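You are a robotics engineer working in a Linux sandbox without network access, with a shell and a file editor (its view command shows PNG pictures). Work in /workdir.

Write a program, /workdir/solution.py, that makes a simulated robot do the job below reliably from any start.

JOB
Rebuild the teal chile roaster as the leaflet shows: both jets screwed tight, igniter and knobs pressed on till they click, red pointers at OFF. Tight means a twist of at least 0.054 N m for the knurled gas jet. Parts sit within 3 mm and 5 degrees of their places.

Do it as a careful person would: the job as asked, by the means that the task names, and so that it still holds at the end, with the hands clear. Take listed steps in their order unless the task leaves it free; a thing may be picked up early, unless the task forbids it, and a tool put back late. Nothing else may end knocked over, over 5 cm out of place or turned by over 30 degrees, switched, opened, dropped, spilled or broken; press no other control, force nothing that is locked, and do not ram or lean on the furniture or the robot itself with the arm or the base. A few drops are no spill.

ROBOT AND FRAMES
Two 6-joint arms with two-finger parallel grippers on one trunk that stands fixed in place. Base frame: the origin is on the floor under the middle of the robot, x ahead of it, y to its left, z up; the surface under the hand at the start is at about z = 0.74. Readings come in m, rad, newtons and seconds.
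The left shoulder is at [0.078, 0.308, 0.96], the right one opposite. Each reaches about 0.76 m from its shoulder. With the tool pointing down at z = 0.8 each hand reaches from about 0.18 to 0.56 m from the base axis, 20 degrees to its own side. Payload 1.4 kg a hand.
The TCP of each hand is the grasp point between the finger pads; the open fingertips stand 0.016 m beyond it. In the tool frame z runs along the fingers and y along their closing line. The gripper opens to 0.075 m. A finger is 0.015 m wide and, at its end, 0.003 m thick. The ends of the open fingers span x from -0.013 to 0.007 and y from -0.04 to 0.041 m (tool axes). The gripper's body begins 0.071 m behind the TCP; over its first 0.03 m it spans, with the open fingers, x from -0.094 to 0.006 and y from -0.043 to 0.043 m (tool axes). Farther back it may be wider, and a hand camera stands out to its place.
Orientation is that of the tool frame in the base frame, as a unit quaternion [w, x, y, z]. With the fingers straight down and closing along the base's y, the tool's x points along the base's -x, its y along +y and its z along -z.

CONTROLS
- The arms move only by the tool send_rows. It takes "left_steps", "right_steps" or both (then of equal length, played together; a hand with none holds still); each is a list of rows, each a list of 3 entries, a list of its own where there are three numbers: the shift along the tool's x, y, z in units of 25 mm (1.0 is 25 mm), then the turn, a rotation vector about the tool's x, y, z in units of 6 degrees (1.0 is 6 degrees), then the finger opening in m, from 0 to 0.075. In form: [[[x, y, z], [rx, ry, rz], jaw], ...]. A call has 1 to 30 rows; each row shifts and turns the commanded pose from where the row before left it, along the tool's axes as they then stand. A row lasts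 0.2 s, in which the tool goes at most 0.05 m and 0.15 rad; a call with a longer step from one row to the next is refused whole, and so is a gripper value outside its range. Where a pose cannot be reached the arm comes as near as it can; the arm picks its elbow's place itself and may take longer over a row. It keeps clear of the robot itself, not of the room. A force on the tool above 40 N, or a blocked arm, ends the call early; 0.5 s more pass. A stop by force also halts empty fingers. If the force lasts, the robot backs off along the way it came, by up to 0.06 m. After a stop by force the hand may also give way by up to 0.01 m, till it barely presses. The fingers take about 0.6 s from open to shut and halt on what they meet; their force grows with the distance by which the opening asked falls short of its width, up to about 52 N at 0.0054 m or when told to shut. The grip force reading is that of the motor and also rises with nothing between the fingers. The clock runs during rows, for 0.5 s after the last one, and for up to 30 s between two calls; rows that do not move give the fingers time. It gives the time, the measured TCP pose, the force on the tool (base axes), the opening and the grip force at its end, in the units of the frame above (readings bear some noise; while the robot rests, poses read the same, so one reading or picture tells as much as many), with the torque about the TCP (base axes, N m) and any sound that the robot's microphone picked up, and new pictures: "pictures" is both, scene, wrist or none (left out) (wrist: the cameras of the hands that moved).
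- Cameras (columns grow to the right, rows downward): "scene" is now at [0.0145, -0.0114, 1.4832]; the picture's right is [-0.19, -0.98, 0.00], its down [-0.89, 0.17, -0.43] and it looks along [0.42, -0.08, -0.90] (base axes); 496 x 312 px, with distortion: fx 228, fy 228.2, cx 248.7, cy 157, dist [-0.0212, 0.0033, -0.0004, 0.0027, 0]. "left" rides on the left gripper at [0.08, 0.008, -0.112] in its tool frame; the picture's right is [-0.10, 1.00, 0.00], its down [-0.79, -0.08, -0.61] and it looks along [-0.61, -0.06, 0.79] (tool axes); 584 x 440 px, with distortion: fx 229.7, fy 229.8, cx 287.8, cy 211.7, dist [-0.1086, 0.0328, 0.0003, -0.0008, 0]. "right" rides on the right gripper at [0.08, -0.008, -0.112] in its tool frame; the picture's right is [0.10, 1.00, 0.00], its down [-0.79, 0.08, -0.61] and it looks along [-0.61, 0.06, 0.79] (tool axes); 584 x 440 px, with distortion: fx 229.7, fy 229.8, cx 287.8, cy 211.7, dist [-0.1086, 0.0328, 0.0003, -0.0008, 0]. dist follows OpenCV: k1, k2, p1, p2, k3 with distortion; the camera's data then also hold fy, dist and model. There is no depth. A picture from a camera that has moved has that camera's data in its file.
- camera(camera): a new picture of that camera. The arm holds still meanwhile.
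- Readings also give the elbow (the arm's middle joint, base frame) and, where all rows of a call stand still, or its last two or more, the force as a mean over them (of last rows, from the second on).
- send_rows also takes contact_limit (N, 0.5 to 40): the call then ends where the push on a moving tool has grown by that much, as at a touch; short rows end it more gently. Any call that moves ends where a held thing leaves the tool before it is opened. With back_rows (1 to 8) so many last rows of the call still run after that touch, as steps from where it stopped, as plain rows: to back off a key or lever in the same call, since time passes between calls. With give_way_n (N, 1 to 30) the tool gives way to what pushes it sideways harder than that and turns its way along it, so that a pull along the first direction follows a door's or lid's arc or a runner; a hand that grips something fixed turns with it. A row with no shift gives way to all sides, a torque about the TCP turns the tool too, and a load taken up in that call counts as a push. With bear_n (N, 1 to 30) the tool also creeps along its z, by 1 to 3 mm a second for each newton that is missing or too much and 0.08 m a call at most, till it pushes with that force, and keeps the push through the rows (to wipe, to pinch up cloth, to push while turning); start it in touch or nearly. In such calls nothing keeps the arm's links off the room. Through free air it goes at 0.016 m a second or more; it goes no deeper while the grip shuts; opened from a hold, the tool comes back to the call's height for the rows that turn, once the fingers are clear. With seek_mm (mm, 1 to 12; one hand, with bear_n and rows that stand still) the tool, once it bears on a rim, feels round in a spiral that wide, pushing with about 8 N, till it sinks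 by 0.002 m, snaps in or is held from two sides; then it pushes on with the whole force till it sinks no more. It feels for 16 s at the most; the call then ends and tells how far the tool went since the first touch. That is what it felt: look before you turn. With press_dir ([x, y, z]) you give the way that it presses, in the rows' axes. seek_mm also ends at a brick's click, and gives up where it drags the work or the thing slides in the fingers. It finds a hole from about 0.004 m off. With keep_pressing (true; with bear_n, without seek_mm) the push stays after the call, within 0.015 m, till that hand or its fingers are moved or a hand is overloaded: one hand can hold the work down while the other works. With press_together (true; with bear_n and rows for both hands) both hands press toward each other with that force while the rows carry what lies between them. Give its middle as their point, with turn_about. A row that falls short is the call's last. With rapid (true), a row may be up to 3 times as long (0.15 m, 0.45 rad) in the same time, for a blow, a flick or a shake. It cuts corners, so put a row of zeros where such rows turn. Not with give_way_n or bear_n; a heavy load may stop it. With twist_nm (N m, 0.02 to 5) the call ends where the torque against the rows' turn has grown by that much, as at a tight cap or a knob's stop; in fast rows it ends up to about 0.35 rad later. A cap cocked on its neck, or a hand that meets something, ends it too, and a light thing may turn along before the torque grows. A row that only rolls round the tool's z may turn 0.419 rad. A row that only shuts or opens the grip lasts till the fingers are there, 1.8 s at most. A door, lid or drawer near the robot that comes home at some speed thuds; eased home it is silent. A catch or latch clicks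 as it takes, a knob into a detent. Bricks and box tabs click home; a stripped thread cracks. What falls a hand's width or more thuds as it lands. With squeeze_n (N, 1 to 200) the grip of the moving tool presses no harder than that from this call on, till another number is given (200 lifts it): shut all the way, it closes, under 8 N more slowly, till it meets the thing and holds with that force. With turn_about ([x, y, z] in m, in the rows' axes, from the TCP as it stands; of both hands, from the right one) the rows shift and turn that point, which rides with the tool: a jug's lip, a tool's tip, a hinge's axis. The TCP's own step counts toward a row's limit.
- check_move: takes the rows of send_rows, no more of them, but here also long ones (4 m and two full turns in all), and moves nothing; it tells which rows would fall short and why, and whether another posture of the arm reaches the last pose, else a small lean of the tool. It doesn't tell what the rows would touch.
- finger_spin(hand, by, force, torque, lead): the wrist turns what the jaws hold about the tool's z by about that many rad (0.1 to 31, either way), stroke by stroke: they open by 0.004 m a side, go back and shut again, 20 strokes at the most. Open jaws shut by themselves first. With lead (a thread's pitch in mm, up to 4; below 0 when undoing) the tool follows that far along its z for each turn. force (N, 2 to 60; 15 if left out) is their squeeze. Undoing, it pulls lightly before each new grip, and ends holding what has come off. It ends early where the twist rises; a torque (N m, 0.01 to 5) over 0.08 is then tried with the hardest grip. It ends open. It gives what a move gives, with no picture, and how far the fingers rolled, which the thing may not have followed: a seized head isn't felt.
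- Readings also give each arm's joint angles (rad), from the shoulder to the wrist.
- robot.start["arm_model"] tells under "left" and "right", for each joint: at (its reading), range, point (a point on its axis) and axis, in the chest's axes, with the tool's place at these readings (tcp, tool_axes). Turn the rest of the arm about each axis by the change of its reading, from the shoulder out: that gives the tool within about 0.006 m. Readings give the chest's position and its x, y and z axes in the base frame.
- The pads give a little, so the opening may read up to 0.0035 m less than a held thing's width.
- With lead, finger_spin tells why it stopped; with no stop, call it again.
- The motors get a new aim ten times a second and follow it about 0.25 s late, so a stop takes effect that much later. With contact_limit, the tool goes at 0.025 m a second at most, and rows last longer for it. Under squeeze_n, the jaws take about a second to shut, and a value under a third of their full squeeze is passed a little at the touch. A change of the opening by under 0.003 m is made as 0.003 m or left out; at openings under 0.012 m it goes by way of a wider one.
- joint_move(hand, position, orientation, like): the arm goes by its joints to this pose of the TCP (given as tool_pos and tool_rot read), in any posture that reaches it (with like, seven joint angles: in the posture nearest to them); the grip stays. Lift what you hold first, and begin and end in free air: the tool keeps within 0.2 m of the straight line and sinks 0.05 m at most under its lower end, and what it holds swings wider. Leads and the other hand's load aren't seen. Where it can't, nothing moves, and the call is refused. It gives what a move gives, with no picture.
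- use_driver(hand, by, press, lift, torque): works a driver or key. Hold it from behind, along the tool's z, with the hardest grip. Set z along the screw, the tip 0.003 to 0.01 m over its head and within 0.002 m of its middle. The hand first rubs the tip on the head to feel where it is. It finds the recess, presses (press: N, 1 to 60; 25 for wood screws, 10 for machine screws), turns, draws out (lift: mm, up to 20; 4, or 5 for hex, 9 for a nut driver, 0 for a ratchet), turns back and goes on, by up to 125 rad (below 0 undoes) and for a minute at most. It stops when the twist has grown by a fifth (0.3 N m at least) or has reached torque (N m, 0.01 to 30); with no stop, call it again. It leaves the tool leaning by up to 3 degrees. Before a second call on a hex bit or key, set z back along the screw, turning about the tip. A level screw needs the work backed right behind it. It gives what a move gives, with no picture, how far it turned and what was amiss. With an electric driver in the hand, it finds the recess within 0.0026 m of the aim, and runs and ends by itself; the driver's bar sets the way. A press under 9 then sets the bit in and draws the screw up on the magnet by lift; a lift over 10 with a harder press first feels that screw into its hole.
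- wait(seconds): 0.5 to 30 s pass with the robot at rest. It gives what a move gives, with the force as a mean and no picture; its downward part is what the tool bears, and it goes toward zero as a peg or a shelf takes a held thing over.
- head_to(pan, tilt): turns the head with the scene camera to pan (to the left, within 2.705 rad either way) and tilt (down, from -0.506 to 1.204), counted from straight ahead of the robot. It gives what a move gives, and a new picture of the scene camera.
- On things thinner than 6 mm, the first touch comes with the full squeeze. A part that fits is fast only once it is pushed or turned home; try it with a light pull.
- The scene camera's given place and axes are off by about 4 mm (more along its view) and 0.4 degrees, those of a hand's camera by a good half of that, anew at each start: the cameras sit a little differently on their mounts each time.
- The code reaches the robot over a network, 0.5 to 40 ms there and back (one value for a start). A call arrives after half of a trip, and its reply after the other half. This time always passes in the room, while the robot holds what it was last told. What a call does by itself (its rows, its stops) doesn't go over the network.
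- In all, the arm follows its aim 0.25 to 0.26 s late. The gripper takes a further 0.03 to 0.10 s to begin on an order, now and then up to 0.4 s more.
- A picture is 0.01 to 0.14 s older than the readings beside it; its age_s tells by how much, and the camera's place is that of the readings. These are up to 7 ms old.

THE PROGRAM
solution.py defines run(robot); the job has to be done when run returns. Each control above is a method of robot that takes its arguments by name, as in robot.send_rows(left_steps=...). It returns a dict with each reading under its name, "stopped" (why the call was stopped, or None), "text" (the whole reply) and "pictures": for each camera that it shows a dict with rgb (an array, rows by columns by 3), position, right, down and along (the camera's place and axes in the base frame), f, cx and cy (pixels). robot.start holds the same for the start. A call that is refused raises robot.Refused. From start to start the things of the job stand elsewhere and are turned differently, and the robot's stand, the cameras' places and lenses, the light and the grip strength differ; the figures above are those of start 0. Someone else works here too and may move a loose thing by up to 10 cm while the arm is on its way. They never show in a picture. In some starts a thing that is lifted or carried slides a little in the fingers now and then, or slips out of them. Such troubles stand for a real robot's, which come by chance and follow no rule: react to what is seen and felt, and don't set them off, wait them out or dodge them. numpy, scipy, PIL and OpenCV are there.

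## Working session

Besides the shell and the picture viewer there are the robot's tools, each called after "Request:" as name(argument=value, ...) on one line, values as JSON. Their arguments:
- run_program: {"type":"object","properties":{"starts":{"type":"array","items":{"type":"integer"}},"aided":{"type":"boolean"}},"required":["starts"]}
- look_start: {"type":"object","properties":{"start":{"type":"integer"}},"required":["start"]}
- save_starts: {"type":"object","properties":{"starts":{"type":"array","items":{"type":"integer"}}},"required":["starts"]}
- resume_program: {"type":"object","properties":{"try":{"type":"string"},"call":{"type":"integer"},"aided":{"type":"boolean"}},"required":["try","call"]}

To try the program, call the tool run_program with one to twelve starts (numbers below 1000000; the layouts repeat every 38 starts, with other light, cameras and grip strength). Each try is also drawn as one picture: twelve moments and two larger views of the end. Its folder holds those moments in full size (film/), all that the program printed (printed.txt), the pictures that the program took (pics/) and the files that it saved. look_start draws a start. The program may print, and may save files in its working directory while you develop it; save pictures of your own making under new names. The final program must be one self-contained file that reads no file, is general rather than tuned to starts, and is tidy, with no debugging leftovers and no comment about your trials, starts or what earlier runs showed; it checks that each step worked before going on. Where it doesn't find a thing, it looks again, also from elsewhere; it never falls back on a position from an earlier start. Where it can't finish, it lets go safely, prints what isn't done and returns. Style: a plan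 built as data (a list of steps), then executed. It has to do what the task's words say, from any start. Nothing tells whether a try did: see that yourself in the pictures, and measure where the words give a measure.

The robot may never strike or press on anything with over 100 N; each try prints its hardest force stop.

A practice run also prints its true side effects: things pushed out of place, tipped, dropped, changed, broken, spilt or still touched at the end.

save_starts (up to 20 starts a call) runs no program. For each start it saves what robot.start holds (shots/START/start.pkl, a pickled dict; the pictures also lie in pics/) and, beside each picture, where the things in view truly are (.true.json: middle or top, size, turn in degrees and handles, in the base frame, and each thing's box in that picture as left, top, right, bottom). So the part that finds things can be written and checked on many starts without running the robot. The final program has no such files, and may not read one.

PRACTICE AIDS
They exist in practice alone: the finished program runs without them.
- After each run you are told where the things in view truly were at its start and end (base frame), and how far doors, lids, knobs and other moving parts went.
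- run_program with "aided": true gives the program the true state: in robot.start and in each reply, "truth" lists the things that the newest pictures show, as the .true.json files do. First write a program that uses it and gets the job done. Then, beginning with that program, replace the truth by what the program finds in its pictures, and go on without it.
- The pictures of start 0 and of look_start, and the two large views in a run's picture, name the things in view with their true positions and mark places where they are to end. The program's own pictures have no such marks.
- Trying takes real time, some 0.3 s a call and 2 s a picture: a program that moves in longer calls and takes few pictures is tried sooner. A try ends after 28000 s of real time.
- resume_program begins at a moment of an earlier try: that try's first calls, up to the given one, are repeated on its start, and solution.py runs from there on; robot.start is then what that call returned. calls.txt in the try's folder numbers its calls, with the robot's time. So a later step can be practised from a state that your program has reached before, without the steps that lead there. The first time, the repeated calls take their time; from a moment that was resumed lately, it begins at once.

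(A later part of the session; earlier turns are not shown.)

```bash
cd /workdir; cat src/80_bench.py
```

```text
# --------------------------------------------------------------- the bench

TABLE_PLACES = grid((490, 0), (330, 570), 3).reshape(-1, 3)
LEFTWARD, RIGHTWARD, FORWARD, DOWNWARD = (0.3, 0.8, -1), (0.3, -0.8, -1), (0.9, 0, -1), (0, 0, -1)    # looks
ARMS_APART = 155.0    # the robot keeps the middles of its arms about so far from each other
VIEW_ATTITUDES = np.array([hand_pose((0, 0, 0), yaw, lean) @ at(0, 0, 0, roll)
                           for yaw in range(-75, 76, 25) for lean in range(0, 61, 5)
                           for roll in range(-90, 91, 30)])


class Bench:
    """Both arms, and what their cameras have told about the things on the table."""

    def __init__(self, robot):
        self.robot, self.calibration = robot, Calibration()
        self.arms = [Arm(robot, side, self.calibration) for side in SHOULDER]
        self.loose = []     # parts that lie about
        self.fitted = []    # steps whose parts sit on their seats
        self.rejected = []  # steps whose parts were found to sit badly, once for each time
        self.last_place = {}    # where each kind of part was last known to be
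        self.surveyed = False    # whether the roaster has been looked for since it was last seen

    @property
    def roaster(self):
        return self.calibration.place(ROASTER)

    @property
    def carrier(self):
        """The arm that holds a part, if any does."""
        return next((arm for arm in self.arms if arm.load), None)

    def fixtures(self, without=None):
        return ([(landmark.shape, self.calibration.place(landmark)) for landmark in LANDMARKS]
                + [(step.kind.shape, self.roaster @ step.seat) for step in self.fitted
                   if step is not without])

    def bodies(self, without=None):
        poses = {part: part.pose for part in self.loose}
        poses.update({arm.load: arm.pose @ arm.held for arm in self.arms if arm.load})
        return self.fixtures(without) + [(part.kind.shape, pose) for part, pose in poses.items()
                                         if part is not without]

    def around(self, arm, without=None):
        """What lies in an arm's view or way. That includes the other hand while it holds something."""
        return self.bodies(without) + self.busy_hand(self.other(arm))

    def busy_hand(self, arm):
        return [(hand_shape(round(arm.width)), arm.pose), (CAMERA_BODY, arm.pose)] if arm.load else []

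    def relief(self, without=None, arm=None):
        bodies = self.around(arm, arm.load) if arm else self.bodies(without)
        return Relief([*bodies, (KEEP_OUT, self.calibration.place(BOARD))])

    def free_seats(self, kind):
        return [self.roaster @ step.seat for step in PLAN
                if step.kind is kind and step not in self.fitted]

    def homes(self, kind):
        return [self.calibration.place(STAND) @ home for home in kind.homes]

    def other(self, arm):
        return self.arms[arm is self.arms[0]]

    def nearer_arm(self, point):
        return min(self.arms, key=lambda arm: norm(point - SHOULDER[arm.side]))

    # Moving the cameras

    def park(self, arm):
        pose = hand_pose((250, 450 * arm.sign, 960), 40 * arm.sign, 10)
        if norm(arm.pose[:3, 3] - pose[:3, 3]) > 60:
            arm.follow(arm.way_to(pose, self.relief(arm=arm)))

    def move(self, arm, pose):
        self.park(self.other(arm))
        arm.follow(arm.way_to(pose, self.relief(arm=arm)))

    def viewpoints(self, arm, point, distance, direction):
        """Poses from which the hand camera sees a point past the fingers, about so, the best first."""
        other, attitudes = self.other(arm), at(0, 0, 0, arm.heading(point)) @ VIEW_ATTITUDES
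        sights = attitudes[:, :3, :3] @ (-0.27, 0, 0.96)
        slant = np.degrees(np.arccos(np.clip(sights @ direction / norm(direction), -1, 1)))
        slant += 60 * (cast(self.busy_hand(other), point, -sights)[1] == FINGER)
        backs = np.arange(0, 121, 30)[:, None]
        poses = np.array([attitudes] * len(backs))
        poses[..., :3, 3] = point - (distance + backs[..., None]) * sights - poses[..., :3, :3] @ arm.mount[:3, 3]
        cost = (slant + 0.15 * backs + 3 * arm.strain(poses) + 3 * norm(arm.angles(poses) - arm.q)).ravel()
        poses = poses.reshape(-1, 4, 4)[cost < np.inf]
        cost = cost[cost < np.inf]
        cost[self.relief(arm=arm).clearance(poses, arm.outline(), 22) < 20] = np.inf
        if other.load:
            gap = norm(skeleton(arm.side, poses)[:, :, None] - skeleton(other.side, other.pose)).min((1, 2))
            cost += np.interp(gap - ARMS_APART, (0, 45), (45, 0), left=np.inf)
        return poses[best_apart(carry(poses, np.array([(0, 0, -150)]))[:, 0], -cost, 35, 12)]

    def look(self, arm, point, distance, direction=DOWNWARD):
        """Take a picture of a point. If the other arm is loaded it stays, and this one goes back the same way."""
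        if not arm.load:
            arm.jaw = 75.0
        if not (guest := self.other(arm).load):
            self.park(self.other(arm))
        for pose in self.viewpoints(arm, point, distance, np.array(direction)):
            path = [arm.command, *arm.way_to(pose, self.relief(arm=arm))]
            if not guest or arm.can_follow(path):
                arm.follow(path)
                arm.play([arm.command])
                shot = self.shoot(arm)
                if guest:
                    arm.follow(path[::-1])
                return shot
        raise Unseen("no view of the place can be reached")

    def shoot(self, arm):
        """Take a picture, and by the landmarks in it correct the calibration and the places of things."""
        shot, place = arm.shoot(self.around(arm)), self.calibration.place
        before = {landmark: place(landmark) for landmark in LANDMARKS}
        shot.landmarks = [landmark for landmark in LANDMARKS if self.sight(arm, shot, landmark)]
        self.surveyed &= ROASTER not in shot.landmarks
        for part in self.loose:
            nearest = min(LANDMARKS, key=lambda landmark: norm((before[landmark] - part.pose)[:3, 3]))
            part.pose = place(nearest) @ inv(before[nearest]) @ part.pose
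        arm.locate(shot, self.around(arm))
        return shot

    # Landmarks

    def sight(self, arm, shot, landmark, reach=0):
        """Measure a landmark where it is expected, or up to so far from there."""
        calibration = self.calibration
        calibration.doubt(landmark, 0.15, 0.04)
        expected = calibration.place(landmark)
        H = calibration.sensitivity(arm.side, arm.q, expected[:3, 3], landmark)
        doubt = calibration.spread(H)
        try:
            fits = [fit_edges(shot, landmark, expected, 4 * doubt, (6, 4, 2, 2))]
            if fits[0].score < 0.65:
                fits += [fit_edges(shot, landmark, expected, 4 * doubt, (16, 12, 8, 6, 4, 2, 2))]
            if reach and fits[-1].score < 0.55:
                fits += [fit_edges(shot, landmark, guess, 4 * doubt + spread(10, 1, 0.2, 3),
                                   (10, 8, 6, 4, 3, 2, 2))
                         for guess in landmark.candidates(shot, expected, reach, reach / 10,
                                                          range(-9, 10, 3), 5)]
        except Unseen:
            return False
        fit = max(fits, key=lambda fit: fit.score)
        seen = twist(fit.pose, expected)
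        surprise = seen @ inv(doubt) @ seen
        note("sight " + landmark.name, shot, landmark, fit, seen, surprise)
        if fit.count < 60 or fit.score < np.interp(surprise, (8, 15, 30, 31), (0.32, 0.42, 0.42, 0.55)):
            return False
        if surprise > 30:
            calibration.doubt(landmark, norm(seen[:2]), abs(np.degrees(seen[5])))
        calibration.update(H, seen, fit.information / (4 if landmark is ROASTER else 16))
        arm.locate(shot, self.around(arm))
        return True

    def survey_roaster(self, arm):
        for distance, direction in ((240, DOWNWARD), (320, DOWNWARD), (220, FORWARD)):
            shot = self.look(arm, carry(self.roaster, (-30, 0, 0)), distance, direction)
            if ROASTER in shot.landmarks or self.sight(arm, shot, ROASTER, 55):
                self.surveyed = True
                return
        self.find_landmarks()
        raise Trouble("the roaster was not where it had been")

    def find_landmarks(self):
        """Find the roaster, the board and the stand with the head's camera."""
        for arm in self.arms:
            self.park(arm)
        missing = list(LANDMARKS)
        for pan, tilt in ((0, 0.95), (0.35, 0.85), (-0.35, 0.85)):
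            picture = self.robot.head_to(pan=pan, tilt=tilt)["pictures"]["scene"]
            shot = Shot(picture, camera_pose(picture))
            for landmark in list(missing):
                fit = overview(shot, landmark)
                note("overview " + landmark.name, shot, landmark, fit)
                if fit.score > 0.35:
                    self.calibration.put(landmark, fit.pose, 8, 1.5)
                    missing.remove(landmark)
            if not missing:
                return
        raise Trouble(f"the {missing[0].name} is not in sight")

    def place_lens(self, arm):
        """Measure where the hand camera sits, by its own fingers over the bare table."""
        for y in (300, 360, 240):
            self.move(arm, hand_pose((320, y * arm.sign, 910), -90 * arm.sign))
            shot, hand = arm.shoot([]), arm.pose
            fit = fit_edges(shot, Fingers(arm.width), hand, spread(3, 3, 0.01, 0.01), (10, 6, 4, 2, 2))
            note("fingers", shot, None, fit, (inv(fit.pose) @ hand)[:3, 3])
            if fit.score > 0.55:
                arm.lens_shift += (inv(fit.pose) @ hand)[:3, 3]
                return
        raise Trouble(f"the {arm.side} fingers can't be made out")

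    # Parts

    def rest(self, kind, pose):
        """The pose in which a part would lie about here, and whether it would lie level."""
        seats = [seat for seat in self.free_seats(kind) if abs(seat[2, 3] - pose[2, 3]) < 3]
        for home in self.homes(kind) + seats:
            if norm(home[:2, 3] - pose[:2, 3]) < 6 and pose[2, 2] > 0.98:
                return at(*pose[:2, 3], home[2, 3], yaw_of(pose)), True
        if (rest := kind.rest_like(pose)) is not None:
            ground, placed, under = Relief(self.fixtures()), pose @ inv(rest), carry(rest, kind.surface)
            high = ground.height(carry(placed, under[under[:, 2] < 2])).max()
            borne = ground.height(circle(placed[:3, 3], 4, 3)).min() > high - 1
            if borne and abs(high - placed[2, 3]) < 5 and tilt_of(placed) < kind.lean + 2:
                return at(*placed[:2, 3], high, yaw_of(placed)) @ rest, True
        return self.grounded(kind, pose), False

    def grounded(self, kind, pose):
        """A pose brought into touch with the table or the board, if it lies in them or just above."""
        points = carry(pose, kind.surface)
        floor = Relief(self.fixtures()).height(points + circle((0, 0, 0), 3, 3)[:, None, :3]).min(0)
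        rise = (np.minimum(floor, TABLE + BOARD_TOP) - points[:, 2]).max()
        return raised(pose, rise if rise > -6 else 0)

    def examine(self, arm, shot, kind, pose):
        """Fit a part to a picture, starting from about this pose."""
        def fit(pose, reaches, aslant):
            pose, level = (self.grounded(kind, pose), False) if aslant else self.rest(kind, pose)
            doubt = spread(6, 0.5, 0.5, 8) if level else spread(6, 3, 8, 8)
            return fit_edges(shot, kind, pose, doubt + arm.spread_at(pose[:3, 3]), reaches)

        def turned_fit(pose, aslant):
            pose = kind.best_turn(shot, fit(pose, (9, 6, 4, 3, 2), aslant).pose)[0]
            return fit(pose, (9, 5, 3, 2, 2) if kind is SCREEN else (3, 2, 2), aslant)

        first = turned_fit(pose, False)
        if 0.25 < first.score < 0.6 and (second := turned_fit(first.pose, True)).score > first.score + 0.15:
            return second
        return first

    def remeasure(self, arm, shot, part):
        """Fit a known part anew, or forget it if the picture does not show it there."""
        fit = best_nearby(lambda pose: self.examine(arm, shot, part.kind, pose), part.pose)
        note("again " + part.kind.name, shot, part.kind, fit)
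        if fit.score > (0.3 if norm((fit.pose - part.pose)[:3, 3]) < 4 else 0.45):
            part.pose = self.rest(part.kind, fit.pose)[0]
        else:
            self.forget(part)
        return fit

    def forget(self, part):
        self.loose.remove(part)
        self.last_place[part.kind] = part.pose[:3, 3]

    def missing(self, kind):
        there = self.loose + self.fitted + [arm.load for arm in self.arms if arm.load]
        return kind.count - sum(thing.kind is kind for thing in there)

    def take_stock(self, arm, shot):
        """Measure the known parts in a picture anew, and look for those that are missing."""
        shot.blank(self.fixtures())
        for part in [part for part in self.loose if part.kind.in_view(shot, part.pose, 20)]:
            self.remeasure(arm, shot, part)
        arm.locate(shot, self.bodies())
        shot.blank(self.bodies())
        for kind in KINDS:
            # The roaster's top is full of fittings, so it is searched only for what was lost up there.
            lost_high = kind in self.last_place and self.last_place[kind][2] > ROASTER.level - 20
            seats = [seat @ at(0, 0, 0, turn) for seat in self.free_seats(kind)
                     for turn in {0, *kind.spare_turns} if lost_high]
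            self.admit(arm, shot, kind, self.homes(kind) + seats)
            if self.missing(kind):
                places = self.open_places(shot)
                places = places[lost_high | (places[:, 2] < ROASTER.level - 20)]
                self.admit(arm, shot, kind, [guess for rest in kind.rests[:1 if kind is JET else None] for guess in
                                             kind.guesses(shot, headings(rest, ROUND, 15), places, 4)])

    def open_places(self, shot):
        """Places in a picture where no known part lies."""
        places = TABLE_PLACES.copy()
        places[:, 2] = Relief(self.fixtures()).height(places)
        places = places[(self.relief().height(places) == places[:, 2]) & (norm(places - shot.eye) < 420)]
        return places[shot.inside(shot.project(places))]

    def admit(self, arm, shot, kind, guesses):
        """Take on the missing parts that a picture shows near these guesses, the clearest first."""
        def evidence(fit):
            return fit.score + kind.likeness(shot, fit.pose)[0]

        fits = [self.examine(arm, shot, kind, kind.best_turn(shot, guess)[0]) for guess in guesses
                if self.missing(kind) and kind.in_view(shot, guess)]
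        for fit in sorted(fits, key=evidence, reverse=True):
            note("stock " + kind.name, shot, kind, fit, evidence(fit))
            new = all(norm((part.pose - fit.pose)[:3, 3]) > 10 for part in self.loose if part.kind is kind)
            clear = fit.score > 0.45 and evidence(fit) > kind.enough and kind.best_turn(shot, fit.pose)[1]
            if new and clear and self.missing(kind):
                astray = all(norm((fit.pose - home)[:3, 3]) > 6 for home in self.homes(kind))
                self.loose.append(Part(kind, self.rest(kind, fit.pose)[0], astray and kind in (JET, IGNITER)))
                arm.locate(shot, self.bodies())
                shot.blank([(kind.shape, fit.pose)])

    def survey_parts(self):
        for landmark, x in ((STAND, -20), (STAND, 160), (BOARD, -110), (BOARD, 70)):
            point = carry(self.calibration.place(landmark), (x, 0, 10))
            arm = self.nearer_arm(point)
            self.take_stock(arm, self.look(arm, point, 260))

    def search(self, kind):
        """The loose parts of a kind. If none is known, look over the table, nearest places first."""
        near = np.r_[self.last_place.get(kind, self.roaster[:3, 3])[:2], TABLE + 20]
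        points = grid((460, 0), (220, 420), (220, 210)).reshape(-1, 3) + (0, 0, TABLE + 20)
        points = [near, *sorted(points, key=lambda point: norm(point - near))]
        while not (parts := [part for part in self.loose if part.kind is kind]):
            if not points:
                self.last_place[kind] = self.roaster[:3, 3]
                raise Trouble(f"no {kind.name} is to be found")
            arm = self.nearer_arm(points[0])
            self.take_stock(arm, self.look(arm, points.pop(0), 260))
        for part in parts:
            if part.doubtful:
                self.study(part)
        return parts

    def study(self, part):
        """Tell from three sides how a small part lies."""
        kind, arm = part.kind, self.nearer_arm(part.pose[:3, 3])
        point, shots = carry(part.pose, kind.surface.mean(0)), []
        for direction in (LEFTWARD, RIGHTWARD, FORWARD):
            shots.append(self.look(arm, point, 140, direction))
            shots[-1].blank(self.bodies(without=part))
        places = grid(point[:2], 30, 1.5).reshape(-1, 3)
        places[:, 2] = Relief(self.fixtures()).height(places)
        merit, pose = likeliest_rest(kind, shots, places)
        note("study", shots, kind, merit, pose)
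        part.pose, part.doubtful = pose if merit > 1 else part.pose, False

    def inspect(self, arm, kind, pose, directions):
        """Measure a part on the roaster from some sides. Gives its pose there, if it was seen."""
        doubt, seen = spread(3, 3, 4, 5), False
        for direction in directions:
            middle = carry(self.roaster @ pose, kind.surface.mean(0))
            shot = self.look(arm, middle, 150 + kind.radius, direction)
            guess = self.roaster @ pose
            fit = best_nearby(lambda start: fit_edges(shot, kind, guess, doubt, (8, 5, 3, 2, 2), start), guess)
            note("inspect " + kind.name, shot, kind, fit)
            if fit.score > 0.4:
                pose, seen = inv(self.roaster) @ fit.pose, True
                doubt = inv(inv(doubt) + fit.information / 4) + spread(0.4, 0.4, 0.4, 0.4)
        return pose if seen else None


def best_nearby(fit_from, pose):
    """The fit from a pose or, if that one is poor, from a little to the side if that is better."""
    fit = fit_from(pose)
    if fit.score > 0.7:
        return fit
    others = [fit_from(at(*shift, 0) @ pose) for shift in ((5, 0), (-5, 0), (0, 5), (0, -5))]
    return max([fit, *others], key=lambda other: other.score + 0.05 * (other is fit))


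def likeliest_rest(kind, shots, places):
    """The level pose at one of these places that suits all pictures best, after its merit."""
    options = []
    for rest in kind.rests:
        for attitude in headings(rest, kind.symmetry, 20):
            likeness = np.mean([kind.likeness(shot, attitude, places) for shot in shots], 0)
            pose = frame(places[likeness.argmax()]) @ attitude
            fits = [fit_edges(shot, kind, pose, spread(1.5, 0.7, 0.7, 5), (6, 4, 2, 2)) for shot in shots]
            mean = nudge(pose, np.mean([twist(fit.pose, pose) for fit in fits], 0))
            options.append((likeness.max() + np.mean([fit.score for fit in fits]), mean))
    return max(options, key=lambda option: option[0])


def overview(shot, landmark):
    """The best fit of a landmark anywhere in a picture of the whole table."""
    fits = [Fit(None, 0.0, 0, None)]
    for yaw in (0, 180) if landmark is ROASTER else (0,):
        middle = at(520, 0, landmark.level, yaw)
        for rough in landmark.candidates(shot, middle, (200, 420), 12, (-5, 5), 2):
            fits += [fit_edges(shot, landmark, guess, spread(10, 2, 0.5, 5), (6, 4, 3, 2, 2))
                     for guess in landmark.candidates(shot, rough, 16, 4, range(-15, 16, 3), 1)]
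    return max(fits, key=lambda fit: fit.score)
```

```bash
cd /workdir; cat src/84_skills.py
```

```text
# --------------------------------------------------------- moving the parts

# Where to try around a seat, in units of its play, along and across the camera's view.
HOPS = [(0, 0), (1.2, 0), (-1.2, 0), (0.6, 1), (-0.6, -1), (0.6, -1), (-0.6, 1),
        (0, 0), (2.4, 0), (-2.4, 0), (1.8, 1), (-1.8, -1), (1.8, -1), (-1.8, 1), (0, 2), (0, -2)]


def clear_height(grip, grasp, top):
    """By how much the fingers have to rise from a grasp to be clear of what they straddle."""
    return top + 9 - carry(grasp, hand_points(grip.opening)[0])[:, 2].min()


def top_of(kind, pose):
    return carry(pose, kind.surface)[:, 2].max()


def hover(bench, arm, grip, pose):
    """Bring the open hand to rest at a pose above a grasp, and take a picture."""
    arm.jaw = grip.opening
    bench.move(arm, pose)
    arm.settle(pose, tries=1)
    return bench.shoot(arm)


def reach_down(arm, grasp, height):
    """Bring the open hand down to a grasp from that height."""
    if norm((drawn_back(grasp, height) - arm.pose)[:2, 3]) > 2:
        arm.settle(drawn_back(grasp, height), 1.5, 2, PADS[:3, 3])
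    arm.line(grasp)
    arm.settle(grasp, 0.8, 3, PADS[:3, 3])
    note("reached", twist(arm.pose, grasp))
    if arm.pose[2, 3] > grasp[2, 3] + 4:
        arm.failures.append(grasp)
        raise Trouble("something is in the fingers' way")


def close_on(arm, grip, grasp, height):
    """Go down to a grasp and take hold. Gives the pose of the still open hand."""
    reach_down(arm, grasp, height)
    reached = arm.pose
    arm.grip(0, squeeze_n=grip.squeeze)
    note("gripped", arm.width, grip.width, twist(arm.pose, grasp))
    if not grip.fits(arm.width):
        arm.failures.append(grasp)
        raise Trouble("the fingers did not close on the part")
    return reached


def let_go(arm, grip, height):
    arm.relax()
    arm.grip(grip.opening)
    arm.load = None
    arm.line(drawn_back(arm.pose, height))


def by_handle(shot, pose):
    """The pose of the screen as its handle alone tells it, which is what counts for the fingers."""
    guess, shot.bodies = pose @ HANDLE_PLACE, shot.others(SCREEN.shape)
    places = grid(guess[:2, 3], 30, 2).reshape(-1, 3) + (0, 0, guess[2, 3])
    starts = HANDLE.guesses(shot, [at(0, 0, 0, yaw_of(guess) + turn) for turn in range(-12, 13, 4)], places, 1)
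    fit = max((fit_edges(shot, HANDLE, start, spread(4, 1.5, 1, 5), (8, 6, 4, 2, 2)) for start in (guess, *starts)),
              key=lambda fit: fit.score)
    note("handle", fit.score, twist(fit.pose, guess))
    if fit.score < 0.5:
        raise Trouble("the screen's handle can't be made out")
    return fit.pose @ inv(HANDLE_PLACE)


def approach(bench, arm, part, grip, grasp):
    """Measure a part anew from above a grasp on it. Gives the hand's pose for it and the height."""
    planned = part.pose @ grasp
    height = clear_height(grip, planned, top_of(part.kind, part.pose))
    shot = hover(bench, arm, grip, drawn_back(planned, height))
    pose = bench.remeasure(arm, shot, part).pose
    if part.kind is SCREEN and part in bench.loose:
        pose = by_handle(shot, pose)
        part.pose = bench.rest(SCREEN, pose)[0]
    moved = twist(pose @ grasp, planned)
    if part not in bench.loose or norm(moved[:3]) > 12 or norm(moved[3:]) > 0.25:
        raise Trouble(f"the {part.kind.name} is not where it was")
    return pose @ grasp, height


def pick(bench, route):
    arm, part, grip = route.arm, route.part, route.grip
    grasp, height = approach(bench, arm, part, grip, route.grasp)
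    bench.forget(part)
    reached = close_on(arm, grip, grasp, height)
    # The fingers square the part up between them, but not along their faces.
    offset = twist(inv(reached @ PADS) @ grasp @ PADS, np.eye(4)) * (1, 0, 1, 0, 1, 0)
    arm.load, arm.hold, arm.weight = part, grip, part.kind.weight
    arm.held = PADS @ nudge(np.eye(4), offset) @ inv(route.grasp @ PADS)
    arm.line(raised(arm.pose, part.kind.lift + 10))


def rake(bench, part):
    """Roll a lying part out into the open, with one fingertip behind it and the other ahead."""
    cost, arm, start, pull = plan_rake(bench, part)
    note("rake", cost, start, pull)
    if cost > 2 * HOPELESS:
        bench.forget(part)
        raise Trouble(f"no finger gets behind the {part.kind.name}")
    start, height = approach(bench, arm, part, RAKE, inv(part.pose) @ start)
    reach_down(arm, start, height)
    arm.line(pull @ start, 4)
    arm.settle(pull @ start, tries=1)
    part.pose = pull @ part.pose
    arm.line(raised(arm.pose, height + 10))
    bench.remeasure(arm, bench.shoot(arm), part)


def fetch(bench, step):
    """Take up the part for a step that is easiest to bring to its seat, or first set it free."""
    route = min((Route(bench, part, step) for part in bench.search(step.kind)),
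                key=lambda route: route.cost)
    note("route", route.cost, route.arm.side, route.part.pose, route.part.pose @ route.grasp)
    if route.cramped and tilt_of(route.part.pose) > 80 and step.kind in (JET, IGNITER):
        rake(bench, route.part)
    elif route.cost < HOPELESS:
        pick(bench, route)
    else:
        bench.forget(route.part)
        raise Trouble(f"the {step.kind.name} lies where no hand can take it")


def swings(arm):
    """Poses in the tool frame to which a load that is held far from its middle may have swung."""
    if arm.load.kind is SUPPORT:
        return [pivoted(arm.held, angle) for angle in range(-48, 49, 6)]
    if arm.load.kind in (LARGE_RING, LARGE_COVER):
        axis = np.cross(arm.pose[2, :3], (arm.held - PADS)[:3, 3])
        return [pivoted(arm.held, angle, axis / norm(axis)) for angle in (-10, -5, 5, 10, 15, 20)]
    return []


def fit_load(arm, shot, slides, turns, reaches):
    """Fit the part in a hand to a picture. It may have moved between the pads by about so much."""
    def fit(held, start=None):
        lever = np.eye(6)
        lever[:3, 3:] = np.cross(np.eye(3), (held - PADS)[:3, 3]).T
        lever = np.kron(np.eye(2), arm.pose[:3, :3]) @ lever * np.r_[slides, np.radians(turns)]
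        return fit_edges(shot, kind, arm.pose @ held, lever @ lever.T, reaches, start)

    kind, before = arm.load.kind, arm.held
    best = best_nearby(lambda start: fit(before, start), arm.pose @ before)
    if best.score < 0.55 and (starts := swings(arm)):
        swung = max(map(fit, starts), key=lambda fit: fit.score)
        best = swung if swung.score > best.score + 0.1 else best
    note("load " + kind.name, shot, kind, best, twist(inv(arm.pose) @ best.pose, arm.held))
    if best.score > 0.4:
        arm.held = inv(arm.pose) @ best.pose
    if norm(twist(arm.held, before)[3:]) > 0.2:
        raise Trouble(f"the {kind.name} has turned in the fingers")


def watch_load(bench, arm, distance, *fitting):
    """Fit an arm's load to a picture that the other hand takes from the side. Gives the landmarks in it."""
    load = arm.pose @ arm.held
    face = load[:3, 1] if arm.load.kind is SUPPORT else np.array([0, 0.4, 0])
    face = face * np.sign(face @ (0.3, arm.sign, 0))
    try:
        shot = bench.look(bench.other(arm), load[:3, 3], distance, face + (0.2, 0, -0.9))
    except Unseen:
        return []
    if shot.landmarks:
        fit_load(arm, shot, *fitting)
    return shot.landmarks


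def measure_load(bench, arm):
    """Fit the part in the hand. Its own camera sees a support edge on, and little of the screen."""
    shot, kind = bench.shoot(arm), arm.load.kind
    if not arm.hold.fits(arm.width):
        raise Trouble(f"the {kind.name} is no longer in the hand")
    if kind is SUPPORT:
        shot.landmarks += watch_load(bench, arm, 240, (3, 0.1, 3), (0.1, 3, 0.1), (6, 4, 3, 2, 2))
    else:
        fit_load(arm, shot, (2, 0.7, 1.2), (1.5, 3, 2), (9, 6, 4, 3, 2, 2))
    if kind is SCREEN and (arm.pose @ arm.held - arm.pose)[1, 3] * arm.sign < -50:
        shot.landmarks += watch_load(bench, arm, 270, (3, 3, 3), (3, 3, 2), (12, 9, 6, 4, 3, 2, 2))
    return shot


def take_aim(bench, arm, pose, aside):
    """Bring the load to a pose, measuring it so far to the side of there. Gives a picture from there."""
    spot = min((pose @ at(0, y, 0) for y in (aside, -aside)), key=arm.strain)
    bench.move(arm, spot)
    arm.settle(spot, tries=1)
    shot = measure_load(bench, arm)
    if aside:
        arm.settle(pose, tries=1)
        return bench.shoot(arm)
    return shot


def lower(arm, pose):
    """Shake the load down while it sinks, and lean on it a little. Gives the height where it stays."""
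    def height():
        return (arm.pose @ arm.held - pose @ arm.held)[2, 3]

    for push, low in ((0, 2), (2.5, 0)):
        before = np.inf
        while low < height() < before - 1.5:
            before = height()
            arm.shake(arm.aim(raised(pose, max(0, before - 5)), (0, 0, -push)), 0.6)
        arm.weight = 0.0
    return height()


def seek(bench, arm, station):
    """Lower the load to a pose and, while it rests too high, to others around. Tells whether it went in."""
    def hand(height=0.0):
        return at(*shift, height) @ bench.roaster @ place @ inv(arm.held)

    kind, place, depths, shift = arm.load.kind, inv(bench.roaster) @ station, [], (0, 0)
    on_roaster = place[2, 3] > -20
    for hop in HOPS[:8] if kind.steady else HOPS:
        arm.weight = kind.weight
        if depths:
            arm.line(hand(kind.lift + 6))
        if hop == (0, 0):
            shift = (0, 0)
            shot = take_aim(bench, arm, hand(kind.lift + 8), kind.aside * on_roaster)
        if on_roaster and ROASTER not in shot.landmarks and not bench.surveyed:
            raise Unseen("the roaster is not where it was")
        ahead = (bench.roaster @ place - shot.pose)[:2, 3]
        shift = kind.play * np.array([ahead, ahead[::-1] * (-1, 1)]).T @ hop / norm(ahead)
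        arm.settle(hand(kind.lift), 0.5, 4, arm.held[:3, 3])
        note("poised", bench, arm, place, shift)
        if kind is SCREEN:
            arm.settle(hand(), 0.5, 4, arm.held[:3, 3])    # nothing guides it, so it is steered all the way
            note("lowered", bench, arm, place, 0.0)
            return True
        depths.append(lower(arm, hand()))
        note("lowered", bench, arm, place, depths[-1])
        if depths[-1] < (max(0.55 * kind.rim, max(depths) - 0.7 * kind.rim) if on_roaster else 6):
            return True
    arm.failures.append(hand())
    return False


def set_down(bench, arm):
    part = arm.load
    part.pose = arm.pose @ arm.held
    let_go(arm, arm.hold, clear_height(arm.hold, arm.pose, top_of(part.kind, part.pose)))
    bench.loose.append(part)
    return part


def put_back(bench):
    """Set the part in the hand down where it was taken."""
    seek(bench, bench.carrier, bench.carrier.load.pose)
    part = set_down(bench, bench.carrier)
    part.pose = bench.rest(part.kind, part.pose)[0]


def sits_right(step, pose, room):
    off, turn = (pose - step.seat)[:3, 3], wrap(yaw_of(inv(step.seat) @ pose), step.kind.symmetry)
    note("confirm", off, tilt_of(pose), turn)
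    return (norm(off[:2]) < room and abs(off[2]) < max(3, 0.4 * step.kind.rim) and tilt_of(pose) < step.kind.lean
            and (abs(turn) < 4.2 or step.kind.symmetry == ROUND))


def confirm(bench, arm, step, part):
    """Look whether a part sits on its seat, if in doubt from more sides, and book it so."""
    # At first the part is asked to sit well inside the 3 mm, since this measure has its own error.
    room = min(3.0, 2.2 + 0.25 * bench.rejected.count(step))
    guess, poses = inv(bench.roaster) @ part.pose, []
    for directions in ((RIGHTWARD, LEFTWARD), (FORWARD, DOWNWARD)):
        if (pose := bench.inspect(arm, step.kind, guess, directions)) is not None:
            poses.append(pose)
            mean = nudge(pose, twist(poses[0], pose) / 2)
            part.pose = bench.roaster @ mean
            if sits_right(step, mean, room):
                bench.loose.remove(part)
                return bench.fitted.append(step)
    if not poses:
        bench.forget(part)
    bench.rejected.append(step)
    raise Trouble(f"the {step.kind.name} does not sit right")


def deliver(bench, step):
    """Bring the part in the hand to its seat, or to where a hand can take it better."""
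    arm, part = bench.carrier, bench.carrier.load
    route = Route(bench, part, step)
    note("station", route.cost, route.final, route.station)
    if route.cost > 2 * HOPELESS:
        return put_back(bench)
    if not seek(bench, arm, route.station) and not part.kind.steady:
        if part.pose[2, 3] < ROASTER.level - 20:
            put_back(bench)
        raise Trouble(f"the {part.kind.name} does not go into its seat")
    set_down(bench, arm)
    if route.final:
        confirm(bench, arm, step, part)
    else:
        part.pose = bench.rest(part.kind, part.pose)[0]


# ----------------------------------------------------- fastening the parts

SWING = 109.0    # degrees that the wrist rolls to either side


def take_seated(bench, arm, grip, grasp, top):
    """Take hold of something on the roaster, by a grasp and below a top in the roaster's frame."""
    height = clear_height(grip, grasp, top)
    shot = hover(bench, arm, grip, raised(bench.roaster @ grasp, height))
    if ROASTER not in shot.landmarks and not bench.surveyed:
        raise Unseen("the roaster is not where it was")
    close_on(arm, grip, bench.roaster @ grasp, height)
    return height


def screw(bench, step):
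    """Screw a jet down in strokes of the wrist, until it holds against three fresh grips running."""
    def grasp(yaw):
        point = carry(bench.roaster @ step.seat, (0, 0, max(0.5, 3 - turned / 360)))
        return pinch(point, arm.heading(point) + yaw)

    def roll(start, angle):
        """Turn clockwise. Gives the twist in N m, as the motor and the joint's lag tell it."""
        arm.play([arm.aim(grasp(yaw)) for yaw in np.linspace(start, start - angle, angle // 8 + 2)[1:]])
        lag = (arm.command - arm.bias - arm.q)[5]
        return (arm.reply[arm.side + "_torque"][2] + lag * STIFFNESS[5] / 1000) / 2

    def regrip(yaw):
        """Open, roll back if the wrist is near its limit, and close again."""
        arm.relax()
        arm.grip(grip.opening)
        if yaw < 31 - SWING:
            arm.follow([arm.aim(grasp(back)) for back in np.linspace(yaw, SWING, 20)], 46)
            yaw = SWING
        arm.settle(grasp(yaw), 1.2, 2)
        arm.grip(0, squeeze_n=grip.squeeze)
        if not grip.fits(arm.width):
            raise Trouble("the fingers did not close on the jet")
        return yaw

    grip, turned, holds, last_hold = Grip(None, 13.7, 23, 30), 0, 0, 0
    arm = bench.nearer_arm(carry(bench.roaster, step.seat[:3, 3]))
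    take_seated(bench, arm, grip, inv(bench.roaster) @ grasp(-20), top_of(JET, step.seat))
    arm.grip(grip.opening)
    idle, yaw = np.mean([roll(start, 20) for start in (-20, -40, -60)]), -80
    while holds < 3:
        if turned > 1700:
            raise Trouble("the jet does not get tight")
        if yaw < 31 - SWING or (holds and last_hold == turned):
            yaw = regrip(yaw)
        angle = 31 if 45 < turned < 1000 and not holds else 8
        effort = roll(yaw, angle) - idle
        yaw, turned = yaw - angle, turned + angle
        if effort > 0.1:
            holds, last_hold = holds + 1, turned
        elif turned > last_hold + 32:
            holds = 0
        note("screw", turned, effort, idle, arm.width, twist(arm.pose, grasp(yaw)))
    let_go(arm, grip, 25)


def press(bench, step):
    """Push a part home, harder and harder until it clicks."""
    kind, relief, options = step.kind, bench.relief(without=step), []
    for arm, grip in itertools.product(bench.arms, kind.grips[-2:]):
        grasps = (bench.roaster @ step.seat @ kind.turns[:, None] @ grip.poses).reshape(-1, 4, 4)
        cost = hand_costs(arm, grasps, grip.opening, relief) + 15 * (grip is not kind.grips[-1])
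        cost[cost < np.inf] += np.minimum(arm.strain(arm.overshoot(grasps[cost < np.inf], (0, 0, -28))), 100)
        options.append((cost.min(), arm, grip, grasps[cost.argmin()]))
    cost, arm, grip, grasp = min(options, key=lambda option: option[0])
    note("press", cost, arm.side, grasp, grip.width)
    height = take_seated(bench, arm, grip, inv(bench.roaster) @ grasp, top_of(kind, step.seat))
    pose, clicks = arm.pose, arm.clicks
    for force in range(8, 37, 4):
        arm.follow([arm.aim(pose, (0, 0, -force))], 15)
        arm.shake(arm.command, np.interp(force, (16, 28), (0, 0.7)))
        note("push", force, twist(arm.pose, pose), arm.clicks - clicks)
        if arm.clicks > clicks:
            return let_go(arm, grip, height)
    arm.failures.append(grasp)
    raise Trouble(f"the {kind.name} does not click")


# ------------------------------------------------------ sliding the roaster

STRETCH = 12.0    # by so much the arm gives before the roaster follows


def drag(bench, arm, grip, shift):
    """Pull the roaster along the table, bearing some of its weight and building up the force that it takes."""
    goal, force, lift, bench.surveyed = frame(shift) @ arm.pose, 9.0, 6.0, False
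    for _ in range(14):
        before = arm.pose
        left = (goal - before)[:3, 3] * (1, 1, 0)
        if left @ shift < 8 * norm(shift) or (before - goal)[2, 3] > 5:
            break
        way = left / norm(left)
        pose = frame(-way * max(0, norm(left) - 20)) @ goal
        try:
            arm.follow([arm.aim(pose, way * force + (0, 0, lift))], 15)
        except Blocked:
            lift = min(lift + 2, 12)
        if not grip.fits(arm.width):
            raise Trouble("the roaster has slipped out of the fingers")
        bench.calibration.put(ROASTER, frame((arm.pose - before)[:3, 3]) @ bench.roaster, 6, 3)
        force = np.clip(force + 0.15 * (pose - arm.pose)[:3, 3] @ way, 0, 17)
    note("drag", arm.pose, twist(arm.pose, goal), force, lift, arm.width)


def towing_grasp(bench, arm, shift):
    """A grasp on the igniter's socket or the burner's collar. Pulled by the one that trails, the roaster veers."""
    across, options = wrap(yaw_of(bench.roaster), 180) - 90 * arm.sign, []
    for point, yaw, grip in (((*SOCKET, 1.5), -45 * arm.sign, Grip(None, 18.8, 33)),
                             ((42.6, 0, 0.5), across, Grip(None, 4.8, 19))):
        point = carry(bench.roaster, point)
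        grasps, trails = pinches(point, [yaw], range(0, 50, 3)), point[0] > bench.roaster[0, 3]
        cost = (arm.strain(grasps) + arm.strain(raised(grasps, 20)) + 0.5 * tilt_of(grasps) + 50 * trails
                + np.minimum(arm.strain(at(shift - 25, 0, 0) @ grasps), 60)
                + 30 * sum(norm(pose[:3, 3] - point) < 50 for pose in arm.failures))
        options.append((cost.min(), grip, grasps[cost.argmin()]))
    cost, grip, grasp = min(options, key=lambda option: option[0])
    if cost == np.inf:
        raise Trouble("the roaster is out of reach")
    return grip, grasp


def bring_roaster(bench):
    """Slide the roaster straight in, to where upright hands can work on it."""
    arm = bench.nearer_arm(bench.roaster[:3, 3])
    lane = carry(bench.roaster, (-32, 0, 0))[1]
    goal = 345 if abs(yaw_of(bench.roaster)) < 90 else 320
    for _ in range(10):
        if bench.roaster[0, 3] < goal + 18:
            return
        shift = max(-100, goal - bench.roaster[0, 3]) - STRETCH
        grip, grasp = towing_grasp(bench, arm, shift)
        take_seated(bench, arm, grip, inv(bench.roaster) @ grasp, 9)
        try:
            drag(bench, arm, grip, np.array([shift, np.clip(lane - grasp[1, 3], -10, 10), 0]))
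        except Trouble:
            arm.failures.append(grasp)
            raise
        let_go(arm, grip, 35)
        if ROASTER not in bench.shoot(arm).landmarks:
            bench.survey_roaster(arm)
    raise Trouble("the roaster does not come within reach")
```

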